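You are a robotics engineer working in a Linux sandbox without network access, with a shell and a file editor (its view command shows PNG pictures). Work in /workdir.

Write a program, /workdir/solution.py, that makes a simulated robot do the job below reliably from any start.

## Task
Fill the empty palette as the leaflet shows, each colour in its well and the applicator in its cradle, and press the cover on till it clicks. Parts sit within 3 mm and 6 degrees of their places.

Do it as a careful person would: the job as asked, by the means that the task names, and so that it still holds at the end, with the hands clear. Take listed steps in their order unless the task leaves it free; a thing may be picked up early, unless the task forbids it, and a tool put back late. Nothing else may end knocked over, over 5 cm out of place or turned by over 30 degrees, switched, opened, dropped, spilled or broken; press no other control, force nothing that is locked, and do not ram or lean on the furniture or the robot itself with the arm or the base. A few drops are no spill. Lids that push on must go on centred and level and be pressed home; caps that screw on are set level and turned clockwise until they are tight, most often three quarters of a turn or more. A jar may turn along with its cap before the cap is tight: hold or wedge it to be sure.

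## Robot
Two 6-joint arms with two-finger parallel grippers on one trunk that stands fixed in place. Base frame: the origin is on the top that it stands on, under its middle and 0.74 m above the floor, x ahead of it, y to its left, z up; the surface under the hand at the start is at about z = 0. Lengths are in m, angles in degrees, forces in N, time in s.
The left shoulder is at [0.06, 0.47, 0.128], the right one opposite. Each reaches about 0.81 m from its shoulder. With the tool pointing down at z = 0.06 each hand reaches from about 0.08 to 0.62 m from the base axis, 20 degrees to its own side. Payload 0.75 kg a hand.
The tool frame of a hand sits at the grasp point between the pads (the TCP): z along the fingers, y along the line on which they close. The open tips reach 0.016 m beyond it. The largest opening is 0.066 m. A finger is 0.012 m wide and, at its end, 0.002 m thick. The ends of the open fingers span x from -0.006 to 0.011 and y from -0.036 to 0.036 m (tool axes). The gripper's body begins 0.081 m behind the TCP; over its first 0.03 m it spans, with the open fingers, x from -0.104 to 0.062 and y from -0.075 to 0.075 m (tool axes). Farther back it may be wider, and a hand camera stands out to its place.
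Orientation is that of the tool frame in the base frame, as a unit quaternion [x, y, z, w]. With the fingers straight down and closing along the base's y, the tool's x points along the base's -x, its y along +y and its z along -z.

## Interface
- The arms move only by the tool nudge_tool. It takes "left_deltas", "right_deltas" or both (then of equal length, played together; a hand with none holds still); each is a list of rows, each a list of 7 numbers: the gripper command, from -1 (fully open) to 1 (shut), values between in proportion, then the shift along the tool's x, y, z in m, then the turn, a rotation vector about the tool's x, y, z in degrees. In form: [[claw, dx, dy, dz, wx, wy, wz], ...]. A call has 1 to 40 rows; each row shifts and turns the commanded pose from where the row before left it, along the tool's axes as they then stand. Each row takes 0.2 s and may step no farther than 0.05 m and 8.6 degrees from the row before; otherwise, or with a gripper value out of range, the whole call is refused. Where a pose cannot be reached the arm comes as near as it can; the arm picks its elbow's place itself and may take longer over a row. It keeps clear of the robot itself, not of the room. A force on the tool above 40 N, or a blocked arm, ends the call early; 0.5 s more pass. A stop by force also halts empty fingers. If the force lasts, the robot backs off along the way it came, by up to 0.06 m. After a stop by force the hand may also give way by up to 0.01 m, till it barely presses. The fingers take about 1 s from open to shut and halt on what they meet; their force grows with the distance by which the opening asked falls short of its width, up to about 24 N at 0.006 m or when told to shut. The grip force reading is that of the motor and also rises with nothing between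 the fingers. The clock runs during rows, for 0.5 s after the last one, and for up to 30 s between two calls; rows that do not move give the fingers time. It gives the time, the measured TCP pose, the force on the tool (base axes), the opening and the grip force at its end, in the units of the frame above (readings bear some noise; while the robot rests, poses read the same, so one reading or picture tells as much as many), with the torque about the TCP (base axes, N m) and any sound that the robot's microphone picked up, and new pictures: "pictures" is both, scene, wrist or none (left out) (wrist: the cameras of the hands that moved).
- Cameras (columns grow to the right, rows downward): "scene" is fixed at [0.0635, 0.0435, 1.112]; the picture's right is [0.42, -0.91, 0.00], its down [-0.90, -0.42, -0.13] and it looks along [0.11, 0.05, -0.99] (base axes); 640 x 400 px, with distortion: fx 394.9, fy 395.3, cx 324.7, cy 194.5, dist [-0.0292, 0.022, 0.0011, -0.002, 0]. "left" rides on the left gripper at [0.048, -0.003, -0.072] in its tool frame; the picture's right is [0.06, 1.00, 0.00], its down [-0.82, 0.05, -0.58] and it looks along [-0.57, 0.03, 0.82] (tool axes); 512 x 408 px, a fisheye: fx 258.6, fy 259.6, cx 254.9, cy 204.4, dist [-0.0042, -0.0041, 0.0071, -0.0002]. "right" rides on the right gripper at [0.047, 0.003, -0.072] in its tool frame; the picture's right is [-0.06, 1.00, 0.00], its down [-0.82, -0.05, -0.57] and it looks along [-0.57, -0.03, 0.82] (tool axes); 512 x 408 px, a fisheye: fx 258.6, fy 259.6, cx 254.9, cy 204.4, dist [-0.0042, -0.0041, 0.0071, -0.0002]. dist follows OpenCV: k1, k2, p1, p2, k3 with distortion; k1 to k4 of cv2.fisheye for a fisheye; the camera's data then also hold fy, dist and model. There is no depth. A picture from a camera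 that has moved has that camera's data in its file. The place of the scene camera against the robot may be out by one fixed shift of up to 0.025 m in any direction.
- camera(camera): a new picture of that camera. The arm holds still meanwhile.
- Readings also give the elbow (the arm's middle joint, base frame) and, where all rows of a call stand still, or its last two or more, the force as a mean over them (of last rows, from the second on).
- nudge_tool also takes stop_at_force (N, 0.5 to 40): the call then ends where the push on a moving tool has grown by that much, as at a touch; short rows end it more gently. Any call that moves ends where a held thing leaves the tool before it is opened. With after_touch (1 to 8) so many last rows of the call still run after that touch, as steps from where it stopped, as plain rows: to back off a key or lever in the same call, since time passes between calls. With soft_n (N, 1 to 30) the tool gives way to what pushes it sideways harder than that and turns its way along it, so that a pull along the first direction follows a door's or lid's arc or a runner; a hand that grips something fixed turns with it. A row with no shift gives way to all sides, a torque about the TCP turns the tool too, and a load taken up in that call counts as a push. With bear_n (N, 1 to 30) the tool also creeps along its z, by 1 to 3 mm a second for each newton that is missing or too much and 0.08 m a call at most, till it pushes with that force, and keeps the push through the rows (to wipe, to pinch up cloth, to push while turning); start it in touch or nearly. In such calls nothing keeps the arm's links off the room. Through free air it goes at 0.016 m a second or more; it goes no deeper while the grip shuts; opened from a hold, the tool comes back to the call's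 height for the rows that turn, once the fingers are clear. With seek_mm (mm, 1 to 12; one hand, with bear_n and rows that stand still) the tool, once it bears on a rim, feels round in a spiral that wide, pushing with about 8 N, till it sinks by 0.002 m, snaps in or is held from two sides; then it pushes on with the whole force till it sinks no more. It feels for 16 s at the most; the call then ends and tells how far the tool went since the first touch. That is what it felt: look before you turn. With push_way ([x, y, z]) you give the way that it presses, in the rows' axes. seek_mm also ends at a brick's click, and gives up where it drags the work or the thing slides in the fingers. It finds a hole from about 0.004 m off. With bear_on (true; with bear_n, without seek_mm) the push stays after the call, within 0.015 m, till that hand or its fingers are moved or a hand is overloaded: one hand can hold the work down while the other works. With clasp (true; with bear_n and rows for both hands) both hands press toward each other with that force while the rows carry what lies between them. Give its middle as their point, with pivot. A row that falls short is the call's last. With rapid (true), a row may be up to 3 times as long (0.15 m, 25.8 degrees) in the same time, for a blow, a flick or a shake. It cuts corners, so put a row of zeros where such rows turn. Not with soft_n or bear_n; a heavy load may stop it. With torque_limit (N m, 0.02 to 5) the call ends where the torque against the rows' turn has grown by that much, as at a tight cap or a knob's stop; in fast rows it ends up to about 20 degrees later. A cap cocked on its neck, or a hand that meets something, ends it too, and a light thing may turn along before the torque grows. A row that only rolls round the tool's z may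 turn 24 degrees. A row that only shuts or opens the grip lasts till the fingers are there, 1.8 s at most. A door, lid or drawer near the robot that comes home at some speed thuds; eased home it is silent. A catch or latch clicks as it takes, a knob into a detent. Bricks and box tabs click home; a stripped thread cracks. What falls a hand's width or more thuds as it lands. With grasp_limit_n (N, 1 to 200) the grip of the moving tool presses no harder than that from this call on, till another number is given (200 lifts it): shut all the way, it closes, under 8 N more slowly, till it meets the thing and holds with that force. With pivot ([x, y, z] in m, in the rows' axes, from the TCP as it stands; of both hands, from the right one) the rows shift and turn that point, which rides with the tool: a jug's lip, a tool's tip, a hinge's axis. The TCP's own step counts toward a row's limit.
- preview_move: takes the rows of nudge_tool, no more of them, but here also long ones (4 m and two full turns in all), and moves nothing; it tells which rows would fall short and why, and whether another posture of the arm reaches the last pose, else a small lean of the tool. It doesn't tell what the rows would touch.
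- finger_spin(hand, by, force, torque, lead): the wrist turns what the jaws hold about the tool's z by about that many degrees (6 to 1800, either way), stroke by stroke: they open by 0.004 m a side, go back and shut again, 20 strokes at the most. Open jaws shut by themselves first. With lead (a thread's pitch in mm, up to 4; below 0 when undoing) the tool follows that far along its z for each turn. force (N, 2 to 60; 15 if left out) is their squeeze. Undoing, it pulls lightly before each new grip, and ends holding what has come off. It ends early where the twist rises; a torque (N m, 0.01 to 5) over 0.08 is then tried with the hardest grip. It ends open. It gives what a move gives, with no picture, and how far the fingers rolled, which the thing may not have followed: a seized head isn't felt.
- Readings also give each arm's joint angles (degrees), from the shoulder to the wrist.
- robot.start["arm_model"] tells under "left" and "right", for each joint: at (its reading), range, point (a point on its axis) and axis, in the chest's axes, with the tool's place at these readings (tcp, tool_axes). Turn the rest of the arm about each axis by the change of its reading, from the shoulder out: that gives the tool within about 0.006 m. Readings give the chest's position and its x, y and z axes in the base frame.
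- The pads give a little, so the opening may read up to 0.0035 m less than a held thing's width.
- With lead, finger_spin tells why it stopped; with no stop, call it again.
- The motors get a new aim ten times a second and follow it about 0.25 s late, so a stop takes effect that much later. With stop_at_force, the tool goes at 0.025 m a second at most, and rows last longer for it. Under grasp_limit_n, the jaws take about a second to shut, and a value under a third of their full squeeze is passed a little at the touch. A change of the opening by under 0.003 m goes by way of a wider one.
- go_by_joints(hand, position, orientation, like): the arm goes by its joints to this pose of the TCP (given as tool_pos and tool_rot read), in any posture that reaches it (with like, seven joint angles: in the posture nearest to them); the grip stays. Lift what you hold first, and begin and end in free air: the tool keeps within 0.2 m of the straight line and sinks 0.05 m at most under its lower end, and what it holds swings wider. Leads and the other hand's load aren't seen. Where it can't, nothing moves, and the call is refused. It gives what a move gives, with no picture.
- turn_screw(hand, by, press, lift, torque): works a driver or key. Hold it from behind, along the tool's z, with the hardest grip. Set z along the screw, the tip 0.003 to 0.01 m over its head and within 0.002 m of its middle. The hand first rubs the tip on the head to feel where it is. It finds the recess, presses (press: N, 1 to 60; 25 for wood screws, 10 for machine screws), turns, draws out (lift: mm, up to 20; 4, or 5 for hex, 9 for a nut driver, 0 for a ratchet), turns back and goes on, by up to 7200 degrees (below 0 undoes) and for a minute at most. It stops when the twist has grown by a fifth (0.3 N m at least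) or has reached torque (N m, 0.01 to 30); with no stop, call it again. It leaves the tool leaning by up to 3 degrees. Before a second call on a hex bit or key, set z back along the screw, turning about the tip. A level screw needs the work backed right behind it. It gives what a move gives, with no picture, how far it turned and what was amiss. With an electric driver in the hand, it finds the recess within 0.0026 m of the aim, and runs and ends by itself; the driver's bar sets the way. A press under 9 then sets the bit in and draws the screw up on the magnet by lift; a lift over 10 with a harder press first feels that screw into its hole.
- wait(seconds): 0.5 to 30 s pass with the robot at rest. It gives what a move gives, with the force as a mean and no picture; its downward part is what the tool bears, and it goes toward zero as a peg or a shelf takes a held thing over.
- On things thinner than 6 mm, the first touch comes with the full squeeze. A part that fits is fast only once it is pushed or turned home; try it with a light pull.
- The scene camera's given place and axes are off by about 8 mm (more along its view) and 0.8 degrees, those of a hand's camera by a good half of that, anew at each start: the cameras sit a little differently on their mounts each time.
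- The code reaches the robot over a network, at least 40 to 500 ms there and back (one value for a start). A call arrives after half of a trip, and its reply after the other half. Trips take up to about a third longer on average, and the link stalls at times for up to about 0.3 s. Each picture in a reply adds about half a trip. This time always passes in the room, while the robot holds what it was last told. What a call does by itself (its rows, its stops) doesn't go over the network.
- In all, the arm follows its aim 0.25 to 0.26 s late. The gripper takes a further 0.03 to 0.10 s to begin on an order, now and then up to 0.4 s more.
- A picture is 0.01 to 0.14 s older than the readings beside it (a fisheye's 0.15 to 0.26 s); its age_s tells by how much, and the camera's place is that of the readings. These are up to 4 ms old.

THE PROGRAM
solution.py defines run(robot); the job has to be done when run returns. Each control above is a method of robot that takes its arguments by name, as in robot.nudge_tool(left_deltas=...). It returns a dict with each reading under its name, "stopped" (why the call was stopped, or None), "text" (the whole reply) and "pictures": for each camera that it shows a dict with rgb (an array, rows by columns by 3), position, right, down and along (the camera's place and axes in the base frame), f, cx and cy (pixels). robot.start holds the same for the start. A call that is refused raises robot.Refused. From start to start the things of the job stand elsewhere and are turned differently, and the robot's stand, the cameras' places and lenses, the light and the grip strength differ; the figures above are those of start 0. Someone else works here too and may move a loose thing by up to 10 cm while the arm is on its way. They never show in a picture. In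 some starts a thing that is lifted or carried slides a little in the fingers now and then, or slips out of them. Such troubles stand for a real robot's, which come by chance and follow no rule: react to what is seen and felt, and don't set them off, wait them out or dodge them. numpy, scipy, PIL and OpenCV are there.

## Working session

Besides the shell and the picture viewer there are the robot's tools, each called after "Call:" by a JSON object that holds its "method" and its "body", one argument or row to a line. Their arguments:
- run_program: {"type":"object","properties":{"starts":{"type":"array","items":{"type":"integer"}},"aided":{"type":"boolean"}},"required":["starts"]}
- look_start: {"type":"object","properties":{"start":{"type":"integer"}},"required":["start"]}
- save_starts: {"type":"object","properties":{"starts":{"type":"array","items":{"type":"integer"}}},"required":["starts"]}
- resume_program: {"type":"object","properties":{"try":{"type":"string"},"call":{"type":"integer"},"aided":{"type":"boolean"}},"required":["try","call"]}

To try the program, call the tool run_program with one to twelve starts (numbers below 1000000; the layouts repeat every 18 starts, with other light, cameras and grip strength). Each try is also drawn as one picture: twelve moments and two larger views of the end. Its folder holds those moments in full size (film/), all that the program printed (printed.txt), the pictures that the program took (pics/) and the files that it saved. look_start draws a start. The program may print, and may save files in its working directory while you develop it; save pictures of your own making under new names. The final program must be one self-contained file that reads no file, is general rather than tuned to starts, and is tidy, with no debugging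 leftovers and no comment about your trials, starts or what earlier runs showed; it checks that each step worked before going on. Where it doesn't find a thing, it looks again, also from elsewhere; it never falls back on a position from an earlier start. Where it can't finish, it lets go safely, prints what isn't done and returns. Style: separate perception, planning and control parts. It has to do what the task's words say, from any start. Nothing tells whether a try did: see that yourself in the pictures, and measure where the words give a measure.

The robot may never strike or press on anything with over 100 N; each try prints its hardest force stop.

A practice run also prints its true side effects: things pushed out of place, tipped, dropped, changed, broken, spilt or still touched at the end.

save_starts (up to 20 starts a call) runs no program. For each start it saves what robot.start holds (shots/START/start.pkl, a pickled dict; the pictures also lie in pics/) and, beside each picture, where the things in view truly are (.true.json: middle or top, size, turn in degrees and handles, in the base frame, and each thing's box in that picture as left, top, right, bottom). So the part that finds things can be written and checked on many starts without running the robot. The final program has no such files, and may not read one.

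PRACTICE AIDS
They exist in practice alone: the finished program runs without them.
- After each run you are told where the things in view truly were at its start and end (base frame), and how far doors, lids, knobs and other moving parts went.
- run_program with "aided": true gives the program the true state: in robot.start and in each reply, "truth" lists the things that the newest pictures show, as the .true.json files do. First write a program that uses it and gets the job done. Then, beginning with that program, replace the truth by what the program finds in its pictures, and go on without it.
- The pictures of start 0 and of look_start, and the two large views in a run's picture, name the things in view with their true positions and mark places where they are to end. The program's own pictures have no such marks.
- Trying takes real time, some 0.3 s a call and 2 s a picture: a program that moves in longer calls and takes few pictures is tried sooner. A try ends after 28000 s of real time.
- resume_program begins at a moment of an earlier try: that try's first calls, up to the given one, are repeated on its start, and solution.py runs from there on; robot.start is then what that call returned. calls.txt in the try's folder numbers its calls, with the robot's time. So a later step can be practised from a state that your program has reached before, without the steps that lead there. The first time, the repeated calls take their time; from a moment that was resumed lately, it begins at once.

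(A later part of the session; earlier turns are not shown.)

```bash
cd /workdir && cat src/f_job.py
```

```text
# ----------------------------------------------------------------------------------------------
# The job
# ----------------------------------------------------------------------------------------------

TRIES = 12
# Heights and headings (degrees, against the arm's) from which to look for what is not where it was.
PALETTE_LOOKOUTS = [(0.11, 0), (0.13, -50), (0.13, 50), (0.17, 0)]
PART_LOOKOUTS = [(0.15, 0), (0.15, -70), (0.15, 70)]


@dataclass
class Load:
    """A part in a hand: its pose in the hand's frame, and where it was taken from."""
    part: Part
    grip: Grip
    in_hand: np.ndarray
    origin: np.ndarray
    misses: int = 0

    def hand_for(self, pose):
        return pose @ inv(self.in_hand)


class Job:
    def __init__(self, robot):
        self.calibration = Calibration(robot.start)
        self.table = Table(self.calibration)
        self.planner = Planner(self.table)
        self.arms = {side: Arm(robot, side, self.calibration) for side in SIDES}
        self.arm, self.load = self.arms["left"], None
        self.surveys = 0
        self.todo = ["the pans", "the applicator", "the cover"]

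    def do(self):
        self.persist(self.survey)
        shades = self.persist(self.read_leaflet)
        parts = [PanPart(self.table, well, shade) for well, shade in enumerate(shades)]
        parts += [ApplicatorPart(self.table), CoverPart(self.table)]
        self.todo = [part.name for part in parts]
        for part in parts:
            for arm in self.arms.values():
                arm.sounds.clear()
            self.persist(self.install, part)
            self.todo.remove(part.name)

    def persist(self, step, *arguments):
        """Try a step until it works."""
        for tries_left in reversed(range(TRIES)):
            try:
                self.recover()
                return step(*arguments)
            except Setback as setback:
                print(f"Setback: {setback}")
                if not tries_left:
                    raise

    # Moving and looking

    def use(self, side):
        """Make this the working arm; the other one gets out of its way."""
        if side != self.arm.side:
            self.park()
            self.arm = self.arms[side]

    def park(self):
        self.arm.follow(self.route(high_pose(*REST[self.arm.side])))

    def route(self, goal):
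        load = [self.load.part.outline(self.load.in_hand)] if self.load else []
        return self.planner.route(self.arm.side, self.arm.joints, goal, load)

    def view_from(self, goal):
        view = self.arm.view(self.route(goal))
        self.check_load()
        return view

    def see_palette(self, view, search=False):
        """The palette's pose for the hand that took this view, or None; tunes the arm on it."""
        fit = self.table.see_palette(view, self.hidden_by_load(), search)
        return self.calibration.observe(view, *fit) if fit else None

    def hidden_by_load(self):
        return self.load.part.hides(self.arm.hand @ self.load.in_hand) if self.load else None

    def survey(self):
        """Look the whole table over, tune the arms on the palette and note where all things lie."""
        views, repeat, self.surveys = {}, self.surveys, self.surveys + 1
        for side in SIDES:
            self.use(side)
            self.arm.set_opening(FULL_OPENING)
            views[side] = [self.view_from(pose) for pose in self.planner.survey(side, repeat)]
            if side not in self.calibration.tuned and not self.calibration.take_mount(views[side]):
                raise Setback(f"the {side} fingers do not show in their camera")
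        if not [view for side in SIDES for view in views[side] if self.see_palette(view, True) is not None]:
            raise Setback("the palette does not show")
        for side in reversed(SIDES):
            self.use(side)
            close = [self.find_palette([(0.11, -50), (0.13, -20), (0.16, 0)]),
                     self.find_palette([(0.085, 50), (0.12, 30), (0.16, 0)])]
            self.calibration.take_cast(views[side] + close)
            views[side] += close
        self.table.take_survey([self.calibration.picture(view) for side in SIDES for view in views[side]])

    def find_palette(self, ways):
        """Look for the palette around where it was; gives the view that shows it."""
        for pose in self.planner.lookouts(self.arm.side, self.table.palette[:3, 3], ways):
            view = self.view_from(pose)
            if self.see_palette(view, search=True) is not None:
                return view
        raise Setback("the palette is not found")

    def read_leaflet(self):
        if self.table.leaflet is not None:
            self.use("right")
            for pose in self.planner.reading_poses():
                shades = read_leaflet(self.calibration.picture(self.view_from(pose)), self.table.leaflet)
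                if shades:
                    return shades
        self.survey()
        raise Setback("the leaflet cannot be read")

    def search(self, part, around):
        """Look for a part that is not where it was: first nearby, then everywhere."""
        self.arm.set_opening(FULL_OPENING)
        for pose in self.planner.lookouts(self.arm.side, around, PART_LOOKOUTS):
            if part.spot(self.calibration.picture(self.view_from(pose))) is not None:
                return
        self.survey()

    # Handling

    def install(self, part):
        """Bring a part to its seat, by way of spots on the table where one grip will not do."""
        if self.has_clicked(part):
            return
        for _ in range(4):
            load = self.load
            source = self.arm.hand @ load.in_hand if load else part.pose()
            if source is None:
                self.survey()
                raise Setback(f"{part.name} is not found")
            plan = self.planner.relay if load and load.misses >= 3 else self.planner.move
            move = plan(part, source, load and load.grip, self.arm.side)
            if move is None:
                if load:
                    self.put_back()
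                else:
                    self.survey()
                raise Setback(f"no hand can bring {part.name} to its place")
            if not load:
                self.pick(part, source, move.grip)
            if move.spot is None:
                self.seat(move.spin)
                return
            self.set_down(move.spot @ flat(0, 0, move.spin))
        raise Setback(f"{part.name} does not get to its place")

    def has_clicked(self, part):
        return isinstance(part, CoverPart) and any(arm.heard("snap") for arm in self.arms.values())

    def sight(self, part, expected, grip):
        """Come down over a part, looking twice on the way; gives its pose as this hand will meet it."""
        arm, (high, low) = self.arm, part.pick_looks
        arm.set_opening(FULL_OPENING)
        lookout = self.planner.stepped_back(arm.side, grip.hand(expected), high)
        first = self.calibration.picture(self.view_from(lookout))
        spotted = part.spot(first)
        rough = None if spotted is None or far_apart(spotted, expected) else part.refine(first, spotted)
        if rough is not None:
            arm.set_opening(part.openings[0])
            above = [shifted(grip.hand(rough), height * UP) for height in ((high + low) / 2, low)]
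            second = self.calibration.picture(arm.view(arm.path(*above)))
            pose = part.refine(second, rough)
            if pose is not None and not far_apart(pose, rough):
                return rigid(pose[:3, :3], triangulate(first.eye, rough[:3, 3], second.eye, pose[:3, 3]))
        if isinstance(part, CoverPart):
            self.survey()
        elif spotted is None:
            self.search(part, expected[:3, 3])
        raise Setback(f"{part.name} is not where it was")

    def pick(self, part, expected, grip):
        self.use(grip.side)
        arm = self.arm
        self.planner.failed_hands.append(grip.hand(expected))
        pose = self.sight(part, expected, grip)
        hand = grip.hand(pose)
        arm.go(hand, within=0.0015, tries=3)
        if norm(gap(hand, arm.hand)[:3]) > 0.004:
            raise Setback(f"the fingers do not get down to {part.name}")
        arm.close(part.squeeze)
        in_hand = inv(arm.hand) @ pose
        in_hand[1, 3] = 0.0
        self.load = Load(part, grip, in_hand, pose)
        part.note_taken()
        self.check_load()
        arm.rise(0.022)
        self.check_load()
        self.planner.failed_hands.pop()

    def holds_load(self):
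        return abs(self.arm.opening - self.load.part.width) < 0.004

    def check_load(self):
        if self.load and not self.holds_load():
            raise Setback(f"{self.load.part.name} is not in the fingers")

    def see_load(self, view):
        """Note how the part sits in the fingers by now."""
        load, hand = self.load, self.arm.hand
        picture = self.calibration.picture(view, fingers_hidden=isinstance(load.part, CoverPart))
        pose = load.part.refine_held(picture, hand @ load.in_hand)
        if pose is not None:
            load.in_hand = inv(hand) @ pose

    def seat(self, spin):
        """Put the part in hand into its place in the palette, and check it."""
        arm, load, part = self.arm, self.load, self.load.part
        load.misses += 1
        place = part.place @ flat(0, 0, spin)
        seat = self.table.palette @ place
        for height in part.place_looks:
            above = shifted(load.hand_for(seat), height * UP)
            view = self.view_from(above) if height == part.place_looks[0] else arm.view(arm.path(above, step=0.01))
            self.check_load()
            self.see_load(view)
            palette = self.see_palette(view)
            if palette is None or norm(gap(palette @ place, seat)[:2]) > 0.012:
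                self.planner.failed_hands.append(above)
                self.find_palette(PALETTE_LOOKOUTS)
                raise Setback("the palette is not where it was")
            seat = palette @ place
        hand = load.hand_for(seat)
        arm.go(shifted(hand, height * UP), within=0.001)
        if isinstance(part, CoverPart):
            self.press_cover(hand)
            self.let_go(part.note_seated)
        else:
            self.press_in(hand)
            self.let_go(part.note_seated)
            self.check_seated(part, place, hand)

    def press_in(self, hand):
        self.arm.lower(shifted(hand, -0.002 * UP))
        if self.arm.hand[2, 3] > hand[2, 3] + 0.009:
            raise Setback(f"{self.load.part.name} does not go in")

    def press_cover(self, hand):
        """Land the cover squarely on the palette, then press it until it clicks."""
        arm = self.arm
        for _ in range(4):
            arm.lower(hand)
            error = gap(hand, arm.hand)
            if arm.heard("snap") or norm(error[:2]) + PALETTE_HALF[1] * abs(error[5]) < 0.0024:
                break
            arm.go(shifted(hand, 0.012 * UP), within=0.001)
        else:
            raise Setback("the cover does not land squarely")
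        for _ in range(5):
            if not arm.heard("snap"):
                arm.push(0.004)
        if not arm.heard("snap"):
            raise Setback("the cover does not click")
        arm.push(0.003)

    def let_go(self, note):
        arm, part = self.arm, self.load.part
        self.load = None
        note()
        arm.open(part.openings[1])
        arm.rise(0.025)

    def inspect(self, part, place):
        """How the part sits against its place, or None; looks from more sides while in doubt."""
        self.arm.set_opening(FULL_OPENING)
        pictures, pose = [], None
        for lookout in self.planner.inspections(self.arm.side, self.arm.hand, (self.table.palette @ place)[:3, 3]):
            view = self.view_from(lookout)
            palette = self.see_palette(view)
            if palette is not None:
                pictures.append(self.calibration.picture(view))
                pictures[-1].pose = inv(palette @ place) @ pictures[-1].pose
                pose = part.see_seated(pictures)
                if pose is not None and part.misfit(pose) < 0.35 * len(pictures):
                    break
        return pose

    def check_seated(self, part, place, hand):
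        pose = self.inspect(part, place)
        if pose is None:
            self.find_palette(PALETTE_LOOKOUTS)
            pose = self.inspect(part, place)
        if pose is None or part.misfit(pose) > 1:
            self.planner.failed_hands.append(hand)
            part.note_loose(self.table.palette @ place @ (np.eye(4) if pose is None else pose))
            raise Setback(f"{part.name} does not sit in its place")

    def set_down(self, pose):
        """Stand the part in hand on the table."""
        arm, load = self.arm, self.load
        self.see_load(self.view_from(shifted(load.hand_for(pose), 0.03 * UP)))
        arm.go(shifted(load.hand_for(pose), 0.008 * UP), within=0.003)
        arm.lower(shifted(load.hand_for(pose), -0.003 * UP))
        self.let_go(lambda: load.part.note_loose(load.part.resting(arm.hand @ load.in_hand)))

    def put_back(self):
        self.set_down(self.load.origin)

    def recover(self):
        """Note a part that has left the fingers or has clicked on, and lift the hand clear."""
        arm, load = self.arm, self.load
        if load and self.has_clicked(load.part):
            self.let_go(load.part.note_seated)
        elif load and not self.holds_load():
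            self.load = None
            load.part.note_dropped(arm.hand @ load.in_hand)
            arm.open(max(load.part.openings[1], arm.opening + 0.006))
        if arm.hand[2, 3] < 0.055:
            arm.rise(0.065 - arm.hand[2, 3])

    def finish(self):
        """Leave the hands empty and clear of the things."""
        if self.load:
            self.put_back()
        self.arm.set_opening(FULL_OPENING)
        self.park()


def run(robot):
    job = Job(robot)
    try:
        job.do()
    except (Setback, robot.Refused) as trouble:
        print(f"Giving up ({trouble}). Not done: {', '.join(job.todo)}.")
    try:
        job.persist(job.finish)
    except (Setback, robot.Refused) as trouble:
        print(f"The hand could not be withdrawn ({trouble}).")
```

```bash
cd /workdir && cat src/c_table.py src/c_tparts.py
```

```text
# ----------------------------------------------------------------------------------------------
# Perception: what is known of the things on the table
# ----------------------------------------------------------------------------------------------

TILE = 0.03


class Pan:
    """A loose pan and the sightings of it."""

    def __init__(self, top, sightings):
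        self.top, self.sightings, self.misses = top, sightings, 0
        self.closeness = 0.0

    @property
    def look(self):
        weights = [(0.2 if disc.clipped else 1) * disc.support / max(norm(disc.centre - disc.eye), 0.25) ** 3
                   for disc in self.sightings]
        return np.average([disc.look for disc in self.sightings], 0, weights)

    def resembles(self, disc):
        return norm((disc.look - self.look) * [1, 2, 0.6, 0]) < 0.3 + 0.15 * norm(self.look[:2])

    def add(self, disc, top):
        closeness = norm(top - disc.eye) ** -6
        self.closeness = closeness + 0.5 * self.closeness
        self.top = self.top + (top - self.top) * closeness / self.closeness
        self.top[2] = top[2]
        self.sightings.append(disc)
        self.misses = 0


class Table:
    """Where the things lie, as the pictures so far have shown."""

    def __init__(self, calibration):
        self.calibration = calibration
        self.trays, self.pans = [], []
        self.leaflet = self.cover = self.applicator = None
        self.contents = [None] * len(WELLS)

    @property
    def palette(self):
        return self.calibration.palette

    @property
    def filled(self):
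        return np.array([shade is not None for shade in self.contents])

    def see_palette(self, view, held=None, search=False):
        """The palette's pose in this view and the information in it, or None.

        held are points that outline what the hand holds. Without search the palette is only
        looked for where it was last seen.
        """
        picture, tuned = self.calibration.picture(view), self.calibration.tuned
        if held is not None:
            picture.hide(held, 3)
        fit = fit_palette(picture, self.palette, self.filled) if view.side in tuned else None
        if fit and norm(gap(fit[0], self.palette) * [1, 1, 0, 0, 0, 0.1]) > 0.008:
            fit = fit_palette(picture, fit[0], self.filled, whole=True)
        if not fit and search:
            fit = find_palette(picture, self.filled, self.palette if tuned else None)
        return fit

    def take_survey(self, pictures):
        """Take in pictures that together show the whole table."""
        chart = TableMap(pictures)
        self.trays = [(pose, half) for pose, half in
                      ((chart.pan_tray(), PAN_TRAY_HALF), (chart.cover_tray(), COVER_TRAY_HALF)) if pose is not None]
        leaflet, self.cover = chart.leaflet(), chart.cover()
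        self.leaflet = self.leaflet if leaflet is None else leaflet
        if self.cover is not None:
            self.cover[2, 3] = self.floor(self.cover[:3, 3])
        self.applicator = None
        for picture in pictures:
            self.take_pans(picture)
        sightings = [(norm(pose[:3, 3] - picture.eye), pose) for picture in pictures
                     for pose in self.applicators(picture, picture.eye, 1.3 * picture.eye[2])]
        if sightings:
            self.applicator = min(sightings, key=lambda sighting: sighting[0])[1]

    def floor(self, point):
        """The height of what a thing at this point rests on."""
        if beyond(self.palette, PALETTE_HALF, point) < 0:
            return DECK_Z
        return TRAY_FLOOR if any(beyond(pose, half, point) < 0 for pose, half in self.trays) else 0.0

    def pan_top(self, disc):
        """The middle of the top of the pan that this disc shows."""
        seated = at_height(disc.eye, disc.centre, SEATED_TOP)
        if norm(carry(self.palette, WELLS + SEATED_TOP * UP) - seated, axis=1).min() < 0.002:
            return seated
        return at_height(disc.eye, disc.centre, self.floor(disc.centre) + PAN_HEIGHT)

    def in_sight(self, eye, point):
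        """Whether nothing tall stands at point or between it and eye."""
        return point[0] > -0.05 and self.room(along(point, eye, np.linspace(0, 0.7, 30)), cover=False) > 0.003

    def may_be_pan(self, disc, discs):
        if disc.dark and any(other.dark and 0 < norm(other.centre - disc.centre) < 0.068 for other in discs):
            return False
        if self.cover is not None and beyond(self.cover, PALETTE_HALF, disc.centre) < 0:
            return False
        if beyond(self.palette, PALETTE_HALF, disc.centre) < 0 and norm(disc.centre - disc.eye) > 0.26:
            return False
        apart = norm(carry(self.palette, WELLS)[:, :2] - at_height(disc.eye, disc.centre, 0.015)[:2], axis=1)
        if apart.min() < 0.012 and (self.filled[apart.argmin()] or disc.dark and apart.min() < 0.008):
            return False
        return self.in_sight(disc.eye, disc.centre) and shade_costs(disc.look).min() < 11

    def take_pans(self, picture):
        """Bring the list of loose pans up to date with a picture."""
        discs = find_discs(picture)
        discs = [disc for disc in discs if self.may_be_pan(disc, discs)]
        for pan in list(self.pans):
            away = norm(pan.top - picture.eye)
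            near = [disc for disc in discs
                    if norm(self.pan_top(disc) - pan.top) < 0.022 and pan.resembles(disc)]
            in_plain_view = (away < 1.5 * picture.eye[2] and self.in_sight(picture.eye, pan.top)
                             and picture.shows(picture.pixels(pan.top + 0.02 * ring(8))).all())
            disc = near[0] if near else measure_disc(picture, pan.top) if in_plain_view else None
            if near or disc and disc.support > 0.5 and pan.resembles(disc) and norm(disc.centre - pan.top) < 0.012:
                pan.add(disc, self.pan_top(disc))
                discs = [other for other in discs if other not in near]
            elif in_plain_view:
                pan.misses += 2 if away < 0.2 else 1
                if pan.misses >= 2:
                    self.pans.remove(pan)
        for disc in discs:
            self.pans.append(Pan(self.pan_top(disc), []))
            self.pans[-1].add(disc, self.pan_top(disc))

    def pan_of(self, shade):
        """The loose pan of this shade, or None; each shade is given to one pan at the most."""
        if not self.pans:
            return None
        wanted = [name not in self.contents for name in SHADES]
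        costs = np.array([shade_costs(pan.look) + 2 / len(pan.sightings) for pan in self.pans])
        costs = np.where(wanted, np.minimum(costs, 10), 10)
        for pan, index in zip(*linear_sum_assignment(costs)):
            if list(SHADES)[index] == shade and costs[pan, index] < 10:
                return self.pans[pan]
        return None

    def applicators(self, picture, around, reach):
        """Poses of what the picture shows like the applicator, resting on whatever is there."""
        poses = find_handles(picture, [*around[:2], self.floor(around) + APPLICATOR_RADIUS], reach)
        for pose in poses:
            pose[:3, 3] = at_height(picture.eye, pose[:3, 3], self.floor(pose[:3, 3]) + APPLICATOR_RADIUS)
        return [pose for pose in poses if self.in_sight(picture.eye, pose[:3, 3])]

    def well_outlines(self):
        """The circles that show of each well and of the pan in it."""
        return [carry(self.palette, well + radius * ring(24) + z * UP) for well, full in zip(WELLS, self.filled)
                for radius, z in ((WELL_RADIUS, DECK_Z), (POWDER_RADIUS, SEATED_TOP if full else FLOOR_Z))]

    def fallen_pans(self, pictures, tiles, others):
        """The middles of what looks like a pan lying any way round, the likeliest first.

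        tiles are the middles of the squares to be searched, others the places of pans that do not count.
        """
        edges, axes, found = [Edges(picture, self.well_outlines(), 3) for picture in pictures], all_axes(), []
        for tile, z in product(tiles, np.arange(0.006, 0.031, 0.004)):
            middles = tile + grid(TILE / 9, 4, 4) + z * UP
            middles = middles[norm(middles[:, None, :2] - others[:, :2], axis=2).min(1, initial=1) > 0.018]
            resting = np.abs(z - self.floor(tile) - resting_height(axes)) < 0.009
            if len(middles) and resting.any() and self.room([tile], cover=False) > 0:
                found.append(best_lie(edges, middles, axes[resting]))
        places = []
        for score, middle, _ in sorted(found, key=lambda lie: -lie[0]):
            if score > 0.04 and all(norm((middle - place)[:2]) > 0.015 for place in places):
                places.append(middle)
        return places

    def room(self, points, cover=True):
        """The least distance from these points to the tall things: leaflet, posts, walls and cover."""
        points = np.asarray(points)
        rooms = [WALL_Y - np.abs(points[:, 1])]
        for x, y, radius, height in POSTS:
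            rooms.append(np.maximum(norm(points[:, :2] - (x, y), axis=1) - radius, points[:, 2] - height))
        if self.leaflet is not None:
            x, y, z = carry(inv(self.leaflet), points).T
            rooms.append(np.max([(LEAFLET_LEAN * z - x) / np.hypot(1, LEAFLET_LEAN),
                                 np.abs(y) - LEAFLET_HALF, z - LEAFLET_HEIGHT], 0))
        if cover and self.cover is not None:
            above = points[:, 2] - self.cover[2, 3]
            rooms.append(np.maximum(beyond(self.cover, PALETTE_HALF, points), above - COVER_HEIGHT))
            rooms.append(np.maximum(beyond(self.cover, (0, 0), points) - KNOB_RADIUS, above - KNOB_TOP))
        return np.min(rooms)

    def low_edges(self, but):
        """Points along the upper edges of the low things, leaving out the one that lies at but."""
        applicator = rectangle((APPLICATOR_LENGTH / 2, APPLICATOR_RADIUS)) + APPLICATOR_RADIUS * UP
        tops = [pan.top for pan in self.pans] + list(carry(self.palette, WELLS[self.filled] + SEATED_TOP * UP))
        things = [(rigid(None, top), PAN_RADIUS * ring(24)) for top in tops]
        things += [(self.applicator, applicator), (self.cover, rectangle(PALETTE_HALF) + COVER_HEIGHT * UP)]
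        edges = [carry(pose, outline) for pose, outline in things
                 if pose is not None and norm(pose[:2, 3] - but[:2]) > 0.005]
        edges += [carry(pose, rectangle(half - inset) + TRAY_RIM * UP)
                  for pose, half in self.trays for inset in (0, RIM_WIDTH)]
        return np.vstack([*edges, carry(self.palette, rectangle(PALETTE_HALF) + DECK_Z * UP)])

# ----------------------------------------------------------------------------------------------
# Perception: the parts to be fitted
# ----------------------------------------------------------------------------------------------

ALL_ROUND = np.radians(np.arange(0, 360, 15))
BOTH_WAYS = ALL_ROUND[::12]


class Part:
    """A part: how it is held, where it belongs and how it is seen.

    place        its pose in the palette's frame
    spins        turns about the vertical that leave it looking the same
    turns        headings of the hand against it
    half         half its length and width
    foot         the height of its underside, and
    depths       those of the fingertips (the best first), over the origin of its frame
    width        the opening that the fingers read when they hold it
    openings     those for taking it and for letting it go
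    squeeze      the most force (N) with which it is held
    tilt         the hand's tilt (degrees) at which it is seated most surely
    pick_looks   the heights over the grasp from which it is looked at, and
    place_looks  those over its seat

    spot finds it in a picture, refine and refine_held sharpen a pose of it lying or in the
    fingers, and misfit is above one for a pose, against its place, that does not count as seated.
    """

    def __init__(self, table):
        self.table = table

    def outline(self, pose):
        return carry(pose, rectangle(self.half, 0.015) + self.foot * UP)

    def resting(self, pose):
        """The pose lowered onto whatever is under it."""
        return level(pose, self.table.floor(pose[:3, 3]) - self.foot)

    def hides(self, pose):
        """Points around what the part hides from the camera."""
        return self.outline(pose)

    def note_dropped(self, pose):
        self.note_loose(self.resting(pose))


class PanPart(Part):
    spins = turns = ALL_ROUND
    half, foot, depths = (PAN_RADIUS, PAN_RADIUS), -PAN_HEIGHT, (-0.0085, -0.006)
    width, openings, squeeze, tilt = 0.0285, (0.047, 0.037), 200, -20
    pick_looks, place_looks = (0.055, 0.022), (0.021, 0.009)

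    def __init__(self, table, well, shade):
        super().__init__(table)
        self.well, self.shade, self.name = well, shade, f"the {shade} pan"
        self.place = rigid(None, WELLS[well] + SEATED_TOP * UP)
        self.pan = None

    def pose(self):
        self.pan = self.table.pan_of(self.shade)
        return None if self.pan is None else rigid(None, self.pan.top)

    def spot(self, picture):
        self.table.take_pans(picture)
        return self.pose()

    def refine(self, picture, pose):
        fitted, support = fit_disc(picture, pose)
        return fitted if support > 0.4 else None

    refine_held = refine

    def hides(self, pose):
        return carry(pose, np.vstack([PAN_RADIUS * ring(16) + z * UP for z in (0, self.foot)]))

    def see_seated(self, pictures):
        return fit_seated_disc(pictures)

    def misfit(self, pose):
        """A pan caught on the rim of its well leans, and its top is higher."""
        return max(norm(pose[:2, 3]) / 0.0025, (norm(pose[:2, 2]) / 0.08 + pose[2, 3] / 0.0011) / 2)

    def note_taken(self):
        self.table.pans = [pan for pan in self.table.pans if pan is not self.pan]

    def note_loose(self, pose):
        self.table.contents[self.well] = None
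        self.table.pans.append(Pan(pose[:3, 3].copy(), self.pan.sightings))

    def note_seated(self):
        self.table.contents[self.well] = self.shade


class ApplicatorPart(Part):
    name, place = "the applicator", rigid(None, CRADLE + CRADLE_AXIS_Z * UP)
    spins = turns = BOTH_WAYS
    half, foot, depths = (APPLICATOR_LENGTH / 2, APPLICATOR_RADIUS), -APPLICATOR_RADIUS, (-0.004,)
    width, openings, squeeze, tilt = 0.008, (0.024, 0.015), 15, -10
    pick_looks, place_looks = (0.060, 0.025), (0.022, 0.010)

    def pose(self):
        return self.table.applicator

    def spot(self, picture):
        before = self.table.applicator
        around = picture.eye if before is None else before[:3, 3]
        poses = self.table.applicators(picture, around, 0.2)
        if not poses:
            return None
        pose = min(poses, key=lambda pose: norm(pose[:3, 3] - around))
        turned = before is not None and pose[:3, 0] @ before[:3, 0] < 0
        self.table.applicator = pose @ flat(0, 0, np.pi * turned)
        return self.table.applicator

    def refine(self, picture, pose):
        return self.spot(picture)

    def refine_held(self, picture, pose):
        slide = slide_of_handle(picture, pose)
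        return None if slide is None else pose @ flat(slide, 0, 0)

    def see_seated(self, pictures):
        seen = [(*pose[:2, 3], wrap(heading(pose[:3, 0]), np.pi)) for picture in pictures
                for pose in find_handles(picture, np.zeros(3), 0.08)]
        return flat(*np.median(seen, 0)) if seen else None

    def misfit(self, pose):
        return max(norm(pose[:2, 3]) / 0.0024, abs(pose[1, 0]) / 0.04)

    def note_taken(self):
        self.table.applicator = None

    def note_loose(self, pose):
        self.table.applicator = pose

    def note_seated(self):
        self.table.applicator = self.table.palette @ self.place


class CoverPart(Part):
    name, place = "the cover", rigid(None, COVER_SEAT_Z * UP)
    spins, turns = BOTH_WAYS, ALL_ROUND
    half, foot, depths = PALETTE_HALF, 0.0, (0.024,)
    width, openings, squeeze, tilt = 0.021, (0.04, 0.04), 200, 0
    pick_looks, place_looks = (0.105, 0.045), (0.033, 0.017)

    def pose(self):
        return self.table.cover

    def spot(self, picture):
        """One picture can only confirm the cover where it was, for palette and tray look much like it."""
        pose = fit_cover(picture, self.table.cover, [0.03, 0.03, 0.01, 0.03, 0.03, 0.2], (0.03, 0.012, 0.004))
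        return pose if pose is not None and -0.008 < pose[2, 3] < 0.028 else None

    def refine(self, picture, pose):
        return fit_cover(picture, pose, [0.004] * 3 + [0.03] * 3, (0.008, 0.003))

    def refine_held(self, picture, pose):
        return fit_cover(picture, pose, [0.001] * 3 + [0.05] * 3, (0.012, 0.006, 0.003))

    def hides(self, pose):
        return carry(pose, np.vstack([KNOB_RADIUS * ring(12) + z * UP for z in (COVER_HEIGHT, KNOB_TOP)]))

    def note_taken(self):
        self.table.cover = None

    def note_loose(self, pose):
        self.table.cover = pose

    def note_dropped(self, pose):
        self.table.cover = None

    def note_seated(self):
        self.table.cover = self.table.palette @ self.place
```

```bash
cd /workdir && cat src/d_plan.py src/e_control.py
```

```text
# ----------------------------------------------------------------------------------------------
# Planning
# ----------------------------------------------------------------------------------------------

TILTS = (-20, -10, 0, 10, 20, 30)
EASY_REACH, LONGEST_REACH = 0.585, 0.594
JOINT_MARGINS = np.radians([[10, 10], [10, 3], [20, 10], [60, 60], [110, 4], [12, 12]]) * [1, -1]
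# Points on the gripper's body and on its camera, and on the fingers, in the hand's frame.
BODY = np.vstack([*(rectangle((0.083, 0.075), 0.025) + [-0.0245, 0, z] for z in (-0.081, -0.14)),
                  [(0.062, y, -0.06) for y in (-0.02, 0.02)]])
FINGERS = np.array([(x, y, TIP_Z) for x in (-0.006, 0.006) for y in (-0.035, 0, 0.035)])
WELL_RIMS = WELLS[:, None] + PAN_RADIUS * ring(8) + 0.015 * UP

# Where the hands look at the table from, and where they wait: x, y, yaw and tilt in degrees.
SURVEY = {
    "right": [(0.36, -0.10, 30, -5), (0.32, -0.20, 50, -20), (0.20, -0.20, 90, -20),
              (0.24, -0.28, 80, -20), (0.24, -0.24, 20, -20)],
    "left": [(0.40, 0.42, -40, -20), (0.40, 0.28, 0, -20), (0.36, 0.28, -60, -20), (0.16, 0.20, -40, -20),
             (0.32, 0.20, -50, -20), (0.36, 0.16, -80, -10), (0.32, 0.06, -40, -5)]}
REST = {"right": (0.30, -0.40, 0, 0), "left": (0.30, 0.40, 0, 0)}


def hand_pose(tip, yaw, tilt=0.0):
    """The hand's pose with its fingertips at tip, pointing down and by tilt towards the heading yaw."""
    rotation = (flat(0, 0, yaw) @ twist([0, 0, 0, 0, np.pi - tilt, 0]))[:3, :3]
    return rigid(rotation, tip - TIP_Z * rotation[:, 2])


def high_pose(x, y, yaw, tilt):
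    return hand_pose(np.array([x, y, 0.22]), *np.radians([yaw, tilt]))


def joint_path(calibration, side, origin, goals, step=0.04):
    """Joint readings that lead the hand through the goals, evenly in height, easing into each."""
    path, start = [], calibration.hand(side, origin)
    for goal in goals:
        end = calibration.joints(side, goal)
        count = int(max(norm(gap(goal, start)[:3]) / step, np.abs(end - origin).max() / np.radians(7.5))) + 1
        easing = [0.5, 0.22, 0.07] if count > 1 else [0.3]
        for share in np.r_[np.arange(1, count), count - np.array(easing)] / count:
            joints = origin + share * (end - origin)
            pose = calibration.hand(side, joints)
            pose[2, 3] = start[2, 3] + share * (goal[2, 3] - start[2, 3])
            path.append(calibration.joints(side, pose, joints))
        path.append(end)
        origin, start = end, goal
    return path


@dataclass(frozen=True)
class Grip:
    """Which hand holds a part, and how: see Part for depth and turn."""
    side: str
    tilt: int
    depth: float
    turn: float

    def hand(self, pose):
        tilt = np.radians(self.tilt)
        tip = carry(pose, self.depth * UP) + TIP_HALF_WIDTH * abs(np.sin(tilt)) * UP
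        return hand_pose(tip, heading(pose[:3, 0]) + self.turn, tilt)


@dataclass
class Move:
    """A part's way to its seat, turned there by spin, or to a spot where it is taken anew."""
    cost: float
    grip: Grip
    spin: float
    spot: np.ndarray = None


@dataclass
class Stance:
    """A pose of a hand at a part, and how awkward it is."""
    planner: "Planner"
    side: str
    hand: np.ndarray
    cost: float
    roll: float = 0.0

    @cached_property
    def in_reach(self):
        return all(self.planner.in_reach(self.side, shifted(self.hand, z * UP)) for z in (0, 0.06))


class Planner:
    """Chooses hands, grips, routes and places to look from."""

    def __init__(self, table):
        self.table, self.calibration = table, table.calibration
        self.failed_hands = []

    def in_reach(self, side, hand):
        chain = self.calibration.chains[side]
        if norm(chain.wrist(hand)) > LONGEST_REACH + 0.02:
            return False
        joints = self.calibration.joints(side, hand)
        low, high = (chain.limits + JOINT_MARGINS).T
        met = np.abs(gap(hand, self.calibration.hand(side, joints))).max() < 1e-4
        return met and np.all((low < joints) & (joints < high))

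    def has_room(self, side, hand, room, reach=EASY_REACH):
        """Whether the hand keeps this far from the tall things with its arm not overstretched."""
        return (norm(self.calibration.chains[side].wrist(hand)) < reach
                and self.table.room(carry(hand, np.vstack([BODY, FINGERS]))) > room)

    def stance(self, side, hand, part, opening, edges, field):
        """Rate a pose in which the fingers open or close around a part; wells should show in field."""
        wrist = self.calibration.chains[side].wrist(hand)
        room = self.table.room(carry(hand, BODY)) if norm(wrist) < LONGEST_REACH else 0.0
        if room < 0.004:
            return Stance(self, side, hand, np.inf)
        x, y, z = np.abs(carry(inv(hand), edges) - TIP_Z * UP).T
        tips = hand[2, 3] + TIP_Z * hand[2, 2] - TIP_HALF_WIDTH * abs(hand[2, 0])
        finger_room = np.max([x - TIP_HALF_WIDTH - 0.4 * z, y - opening / 2 - 0.002 - 0.35 * z,
                              part.width / 2 - y, 2.5 * (tips - edges[:, 2])], 0).min(initial=1.0)
        yaw = heading(-hand[:3, 0])
        roll = wrap(yaw - heading(wrist))
        cost = (0.3 * abs(roll) + 2.5 * max(0, (norm(wrist) - 0.54) / 0.05) ** 2
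                + 5 * max(0, 1 - finger_room / 0.006) ** 2 + 8 * max(0, 1 - room / 0.03) ** 2)
        for failed in self.failed_hands:
            if norm(failed[:2, 3] - hand[:2, 3]) < 0.015:
                cost += 5 * max(0, 1 - abs(wrap(yaw - heading(failed[:3, 0]), np.pi)) / 0.8)
        if field is not None:
            rims = carry(inv(shifted(hand, 0.012 * UP)) @ self.table.palette, WELL_RIMS)
            shares = field.shows(field.pixels(rims)).mean(1)
            cost += 0.25 * max(0, 5 - shares.sum()) ** 2 + 1.5 * max(0, 3 - np.sum(shares > 0.6))
        return Stance(self, side, hand, cost, roll)

    def stances(self, part, pose, grip, opening, field=None):
        """Stances at a part all round, by the hand's turn against it."""
        edges = self.table.low_edges(but=pose[:3, 3])
        edges = edges[norm(edges - pose[:3, 3], axis=1) < 0.06]
        turns = ALL_ROUND if part.turns is ALL_ROUND else part.spins
        return [self.stance(grip.side, Grip(grip.side, grip.tilt, grip.depth, turn).hand(pose),
                            part, opening, edges, field) for turn in turns]

    def transfer(self, part, source, target, held, at_hand, seating):
        """The best move straight from source, or from the grip held, to target; or None."""
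        fields = {side: self.calibration.field_of_view(side, part.width) for side in SIDES if seating}
        grips = [held] if held else [Grip(*style, 0.0) for style in product(SIDES, TILTS, part.depths)]
        options = []
        for grip in grips:
            places = self.stances(part, target, grip, part.openings[1], fields.get(grip.side))
            if all(place.cost == np.inf for place in places):
                continue
            picks = [None] if held else self.stances(part, source, grip, part.openings[0])
            extra = 1.0 * (grip.side != at_hand) + 2.0 * (grip.depth != part.depths[0]) + 6.0 * (grip.tilt > 20)
            extra += 0.12 * abs(grip.tilt - part.tilt) if seating else 0.03 * abs(grip.tilt)
            for (pick, turn), spin in product(zip(picks, [held.turn] if held else part.turns), part.spins):
                place = places[round((turn + spin) / (2 * np.pi) * len(places)) % len(places)]
                stances = [place] if held else [pick, place]
                cost = extra + sum(stance.cost for stance in stances) + 0.25 * abs(stances[0].roll - place.roll)
                options.append((cost, grip, turn, spin, stances))
        for cost, grip, turn, spin, stances in sorted(options, key=lambda option: option[0]):
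            if cost < np.inf and all(stance.in_reach for stance in stances):
                return Move(cost, Grip(grip.side, grip.tilt, grip.depth, turn), spin)
        return None

    def free_spots(self, part, near):
        """Poses at which the part could lie with room around it, those handy for both arms first."""
        table, radius = self.table, max(part.half)
        points = np.array(list(product(np.arange(0.12, 0.52, 0.02), np.arange(-0.42, 0.42, 0.02), [0.0])))
        free = norm(points[:, None, :2] - table.low_edges(but=near)[::2, :2], axis=2).min(1) > radius + 0.025
        for pose in (table.palette, table.cover):
            if pose is not None:
                free &= beyond(pose, PALETTE_HALF, points) > radius + 0.03
        reaches = [norm((points - chain.shoulder)[:, :2], axis=1) for chain in self.calibration.chains.values()]
        order = np.argsort(np.maximum(np.max(reaches, 0), 0.53) + 0.1 * norm(points - near, axis=1))
        spots = []
        for point in points[order[free[order]]]:
            if table.room([point]) > radius + 0.06 and all(norm(point - other) > 0.035 for other in spots):
                spots.append(point)
        return [part.resting(flat(*spot[:2], 0)) for spot in spots]

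    def relay(self, part, source, held, at_hand):
        """The best move to a spot from which another move leads to the seat, or None."""
        seat, best = self.table.palette @ part.place, None
        for spot in self.free_spots(part, source[:3, 3])[:12]:
            first = self.transfer(part, source, spot, held, at_hand, seating=False)
            second = first and self.transfer(part, spot, seat, None, None, seating=True)
            if second and (best is None or first.cost + second.cost < best.cost):
                best = Move(first.cost + second.cost, first.grip, first.spin, spot)
                if best.cost < 7:
                    break
        return best

    def move(self, part, source, held, at_hand):
        """The next move that brings a part towards its seat, or None."""
        direct = self.transfer(part, source, self.table.palette @ part.place, held, at_hand, seating=True)
        if direct and direct.cost < 7:
            return direct
        relay = self.relay(part, source, held, at_hand)
        return relay if relay and (direct is None or relay.cost + 1.5 < direct.cost) else direct

    def route(self, side, joints, goal, load):
        """Joint readings that lead to the hand pose goal clear of all things, with the points load in hand."""
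        start, points = self.calibration.hand(side, joints), np.vstack([BODY, FINGERS, *load])
        shoulder = self.calibration.chains[side].shoulder

        def room(hand):
            return self.table.room(carry(hand, points))

        def raised(hand, height):
            return shifted(hand, max(0.0, height - carry(hand, points)[:, 2].min()) * UP)

        def drawn_in(hand):
            out = (hand[:3, 3] - shoulder) * [1, 1, 0]
            return shifted(hand, 0.34 * unit(out) - out)

        routes = []
        for height, early, late in product((0.04, 0.07, 0.11) if load else (0.06, 0.11), (0, 1), (0, 1)):
            first, last = raised(start, height), raised(goal, height)
            stops = [start, first, *[drawn_in(first)] * early, *[drawn_in(last)] * late, last]
            stops = [stop for before, stop in zip(stops, stops[1:])
                     if min(np.abs(gap(stop, other)).max() for other in (before, goal)) > 0.003]
            path = joint_path(self.calibration, side, joints, [*stops, goal])
            routes.append((min(room(self.calibration.hand(side, step)) for step in path), path))
            if routes[-1][0] > min(0.02, room(start), room(goal)) - 0.003:
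                return path
        return max(routes, key=lambda route: route[0])[1]

    def survey(self, side, repeat):
        """Poses that show a side of the table; each repeat looks from a little elsewhere."""
        return [high_pose(x - 0.015 * min(repeat, 2), y, yaw + 12 * np.sin(2 * repeat), tilt)
                for x, y, yaw, tilt in SURVEY[side]]

    def lookouts(self, side, point, ways):
        """Poses that show a point; ways gives for each the height and the heading against the arm's."""
        out = (point - self.calibration.chains[side].shoulder) * [1, 1, 0]
        for height, turn in ways:
            for back in np.arange(0.02, 0.2, 0.02):
                tip = point * [1, 1, 0] - back * unit(out) + height * UP
                hand = hand_pose(tip, heading(out) + np.radians(turn))
                if self.has_room(side, hand, 0.03) and self.in_reach(side, hand):
                    yield hand
                    break

    def stepped_back(self, side, hand, height):
        """A pose above and, as far as there is room, behind hand: it shows the same spot at a slant."""
        behind = unit(hand[:3, 0] * [1, 1, 0])
        for back in (0.09, 0.07, 0.05, 0.03):
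            pose = shifted(hand, back * behind + height * UP)
            if self.has_room(side, pose, 0.012, LONGEST_REACH) and self.in_reach(side, pose):
                return pose
        return shifted(hand, height * UP)

    def inspections(self, side, hand, point):
        """Up to three poses, turned much like hand, that show a point at a slant from different sides."""
        yaw, options = heading(-hand[:3, 0]), []
        for turn, bearing in product(np.radians(np.arange(-90, 91, 15)), np.radians([0, -75, 75])):
            eye = carry(flat(*point[:2], yaw + turn + bearing), (-0.11, 0, 0))
            pose = hand_pose(carry(flat(*eye[:2], yaw + turn), (0.045, 0, point[2] + 0.03)), yaw + turn)
            if self.has_room(side, pose, 0.015):
                options.append((0.02 * abs(turn) + 0.01 * abs(bearing), eye, pose))
        eyes = []
        while options and len(eyes) < 3:
            merits = [min((norm(eye - other) for other in eyes), default=0) - cost for cost, eye, _ in options]
            _, eye, pose = options.pop(np.argmax(merits))
            if self.in_reach(side, pose):
                eyes.append(eye)
                yield pose

    def reading_poses(self):
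        """Poses of the right hand that show the leaflet's drawing of the palette."""
        leaflet = self.table.leaflet
        for back, aside, tilt in ((0.06, 0, 42), (0.07, -0.04, 42), (0.08, 0.04, 45), (0.10, -0.02, 50)):
            tip = carry(leaflet, (-back, aside - DRAWING_MIDDLE[0], 0.14))
            hand = hand_pose(tip, heading(leaflet[:3, 0]), np.radians(tilt))
            if self.in_reach("right", hand):
                yield hand

    def nearer_side(self, point):
        return min(SIDES, key=lambda side: norm(point - self.calibration.chains[side].shoulder))

# ----------------------------------------------------------------------------------------------
# Control
# ----------------------------------------------------------------------------------------------

class Setback(Exception):
    """A step did not work out; it can be tried again."""


class Arm:
    """Moves one hand by true poses, making up for the play that friction gives each joint.

    A joint rests at its command plus sag, less play in the direction in which it last moved.
    Both are learnt from the readings as the arm works.
    """
    PLAY = np.radians([0.3, 0.7, 0.55, 0.15, 0.15, 0.4])
    LEVERS = np.array([0.5, 0.5, 0.35, 0.15, 0.15, 0.08])

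    def __init__(self, robot, side, calibration):
        self.robot, self.side, self.calibration = robot, side, calibration
        self.chain = calibration.chains[side]
        self.sounds = []
        self.take(robot.start)
        self.command = self.joints.copy()
        self.sag, self.play, self.way = np.zeros(6), self.PLAY.copy(), np.zeros(6)
        self.claw = -1.0

    def take(self, reply):
        self.reply = reply
        self.sounds += [line for line in reply.get("text", "").splitlines() if line.startswith("heard")]
        read = np.radians(reply[f"{self.side}_joint angles"])[TURNING_JOINTS]
        self.joints = read + 0.25 * (self.chain.inverse(read_tool(reply, self.side), read) - read)

    @property
    def hand(self):
        return self.calibration.hand(self.side, self.joints)

    @property
    def opening(self):
        return self.reply[f"{self.side}_opening"]

    def heard(self, sound):
        return any(sound in line for line in self.sounds)

    def send(self, commands, hold=0, **options):
        """Command these joint angles one after the other, then stand still for hold rows."""
        rows, aim = [], self.chain.forward(self.command)
        for command in commands:
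            goal = self.chain.forward(command)
            step = untwist(inv(aim) @ goal)
            count = int(max(norm(step[:3]) / 0.048, norm(step[3:]) / np.radians(8.4))) + 1
            for left in range(count, 0, -1):
                step = untwist(inv(aim) @ goal) / left
                rows.append([self.claw, *step[:3].tolist(), *np.degrees(step[3:]).tolist()])
                aim = aim @ twist(step)
        rows += [[self.claw, 0, 0, 0, 0, 0, 0]] * hold
        for first in range(0, len(rows), 40):
            extra = options if first + 40 >= len(rows) else {}
            self.take(self.robot.nudge_tool(**{f"{self.side}_deltas": rows[first:first + 40]}, **extra))
            if self.reply["stopped"]:
                self.resume()
                raise Setback(f"the {self.side} arm was stopped: {self.reply['stopped']}")
        if len(commands):
            self.command = np.array(commands[-1])

    def resume(self):
        """After a stop the robot's aim is the pose that it reads."""
        self.command, self.way = self.joints.copy(), np.zeros(6)
        self.sag = np.radians([0, 0.5, 0, 0, 0.3, 0])

    def follow(self, path, free=True, **options):
        """Lead the joints through a list of wanted readings; free tells that nothing will be touched."""
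        start, previous, way = self.joints, self.joints, self.way
        command, commands, driven = self.command, [], np.zeros(6, bool)
        for joints in path:
            moving = np.abs(joints - previous) * self.LEVERS > 0.0004
            way = np.where(moving, np.sign(joints - previous), way)
            command = np.where(moving, joints - self.sag + way * self.play, command)
            previous, driven = np.where(moving, joints, previous), driven | moving
            commands.append(command)
        self.send(commands, **options)
        if free:
            self.learn(way, driven, np.abs(self.joints - start).max() < np.radians(4))
        self.way = way

    def learn(self, way, driven, short):
        surprise = driven * (self.joints - self.command - self.sag + way * self.play)
        turned_back = short & (way == -self.way) & (self.PLAY > np.radians(0.2))
        play = np.clip(self.play - 0.25 * turned_back * way * surprise, 0.6 * self.PLAY, 2 * self.PLAY)
        self.sag += np.array([1, 1, 0.9, 0.7, 0.7, 1]) * (surprise + way * (play - self.play))
        self.play = play

    def path(self, *goals, step=0.04):
        return joint_path(self.calibration, self.side, self.joints, goals, step)

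    def go(self, goal, within, tries=3, step=0.01):
        """Bring the hand to a nearby goal through free air, to within a distance if it can."""
        for _ in range(tries):
            error = gap(goal, self.hand)
            if norm(error[:3]) < within and norm(error[3:]) < 0.008 + 5 * within:
                break
            self.follow(self.path(goal, step=step))

    def lower(self, goal):
        """Move gently towards a goal, perhaps into contact."""
        self.follow(self.path(goal, step=0.005), free=False, hold=1)

    def steady(self):
        """Take the strain off the joints, or they creep when the fingers shake the arm."""
        self.send([self.joints - self.sag])
        self.way = np.zeros(6)

    def push(self, depth):
        """Aim the hand further down, against whatever holds it up."""
        deeper = self.calibration.joints(self.side, shifted(self.hand, -depth * UP), self.joints)
        self.send([self.command + deeper - self.joints], hold=2)

    def rise(self, height):
        self.follow(self.path(shifted(self.hand, height * UP), step=0.012))

    def view(self, path):
        """Follow a path and take a picture at rest."""
        self.follow(path, hold=2, pictures="wrist")
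        return View(self.side, self.reply["pictures"][self.side], self.joints, self.opening)

    def set_opening(self, width):
        """The fingers go to this opening with the next move."""
        self.claw = float(np.clip(1 - 2 * width / FULL_OPENING, -1, 1))

    def close(self, squeeze):
        self.steady()
        self.claw = 1.0
        self.send([], hold=3, grasp_limit_n=squeeze)

    def open(self, width):
        self.steady()
        self.set_opening(width)
        self.send([], hold=2)
```

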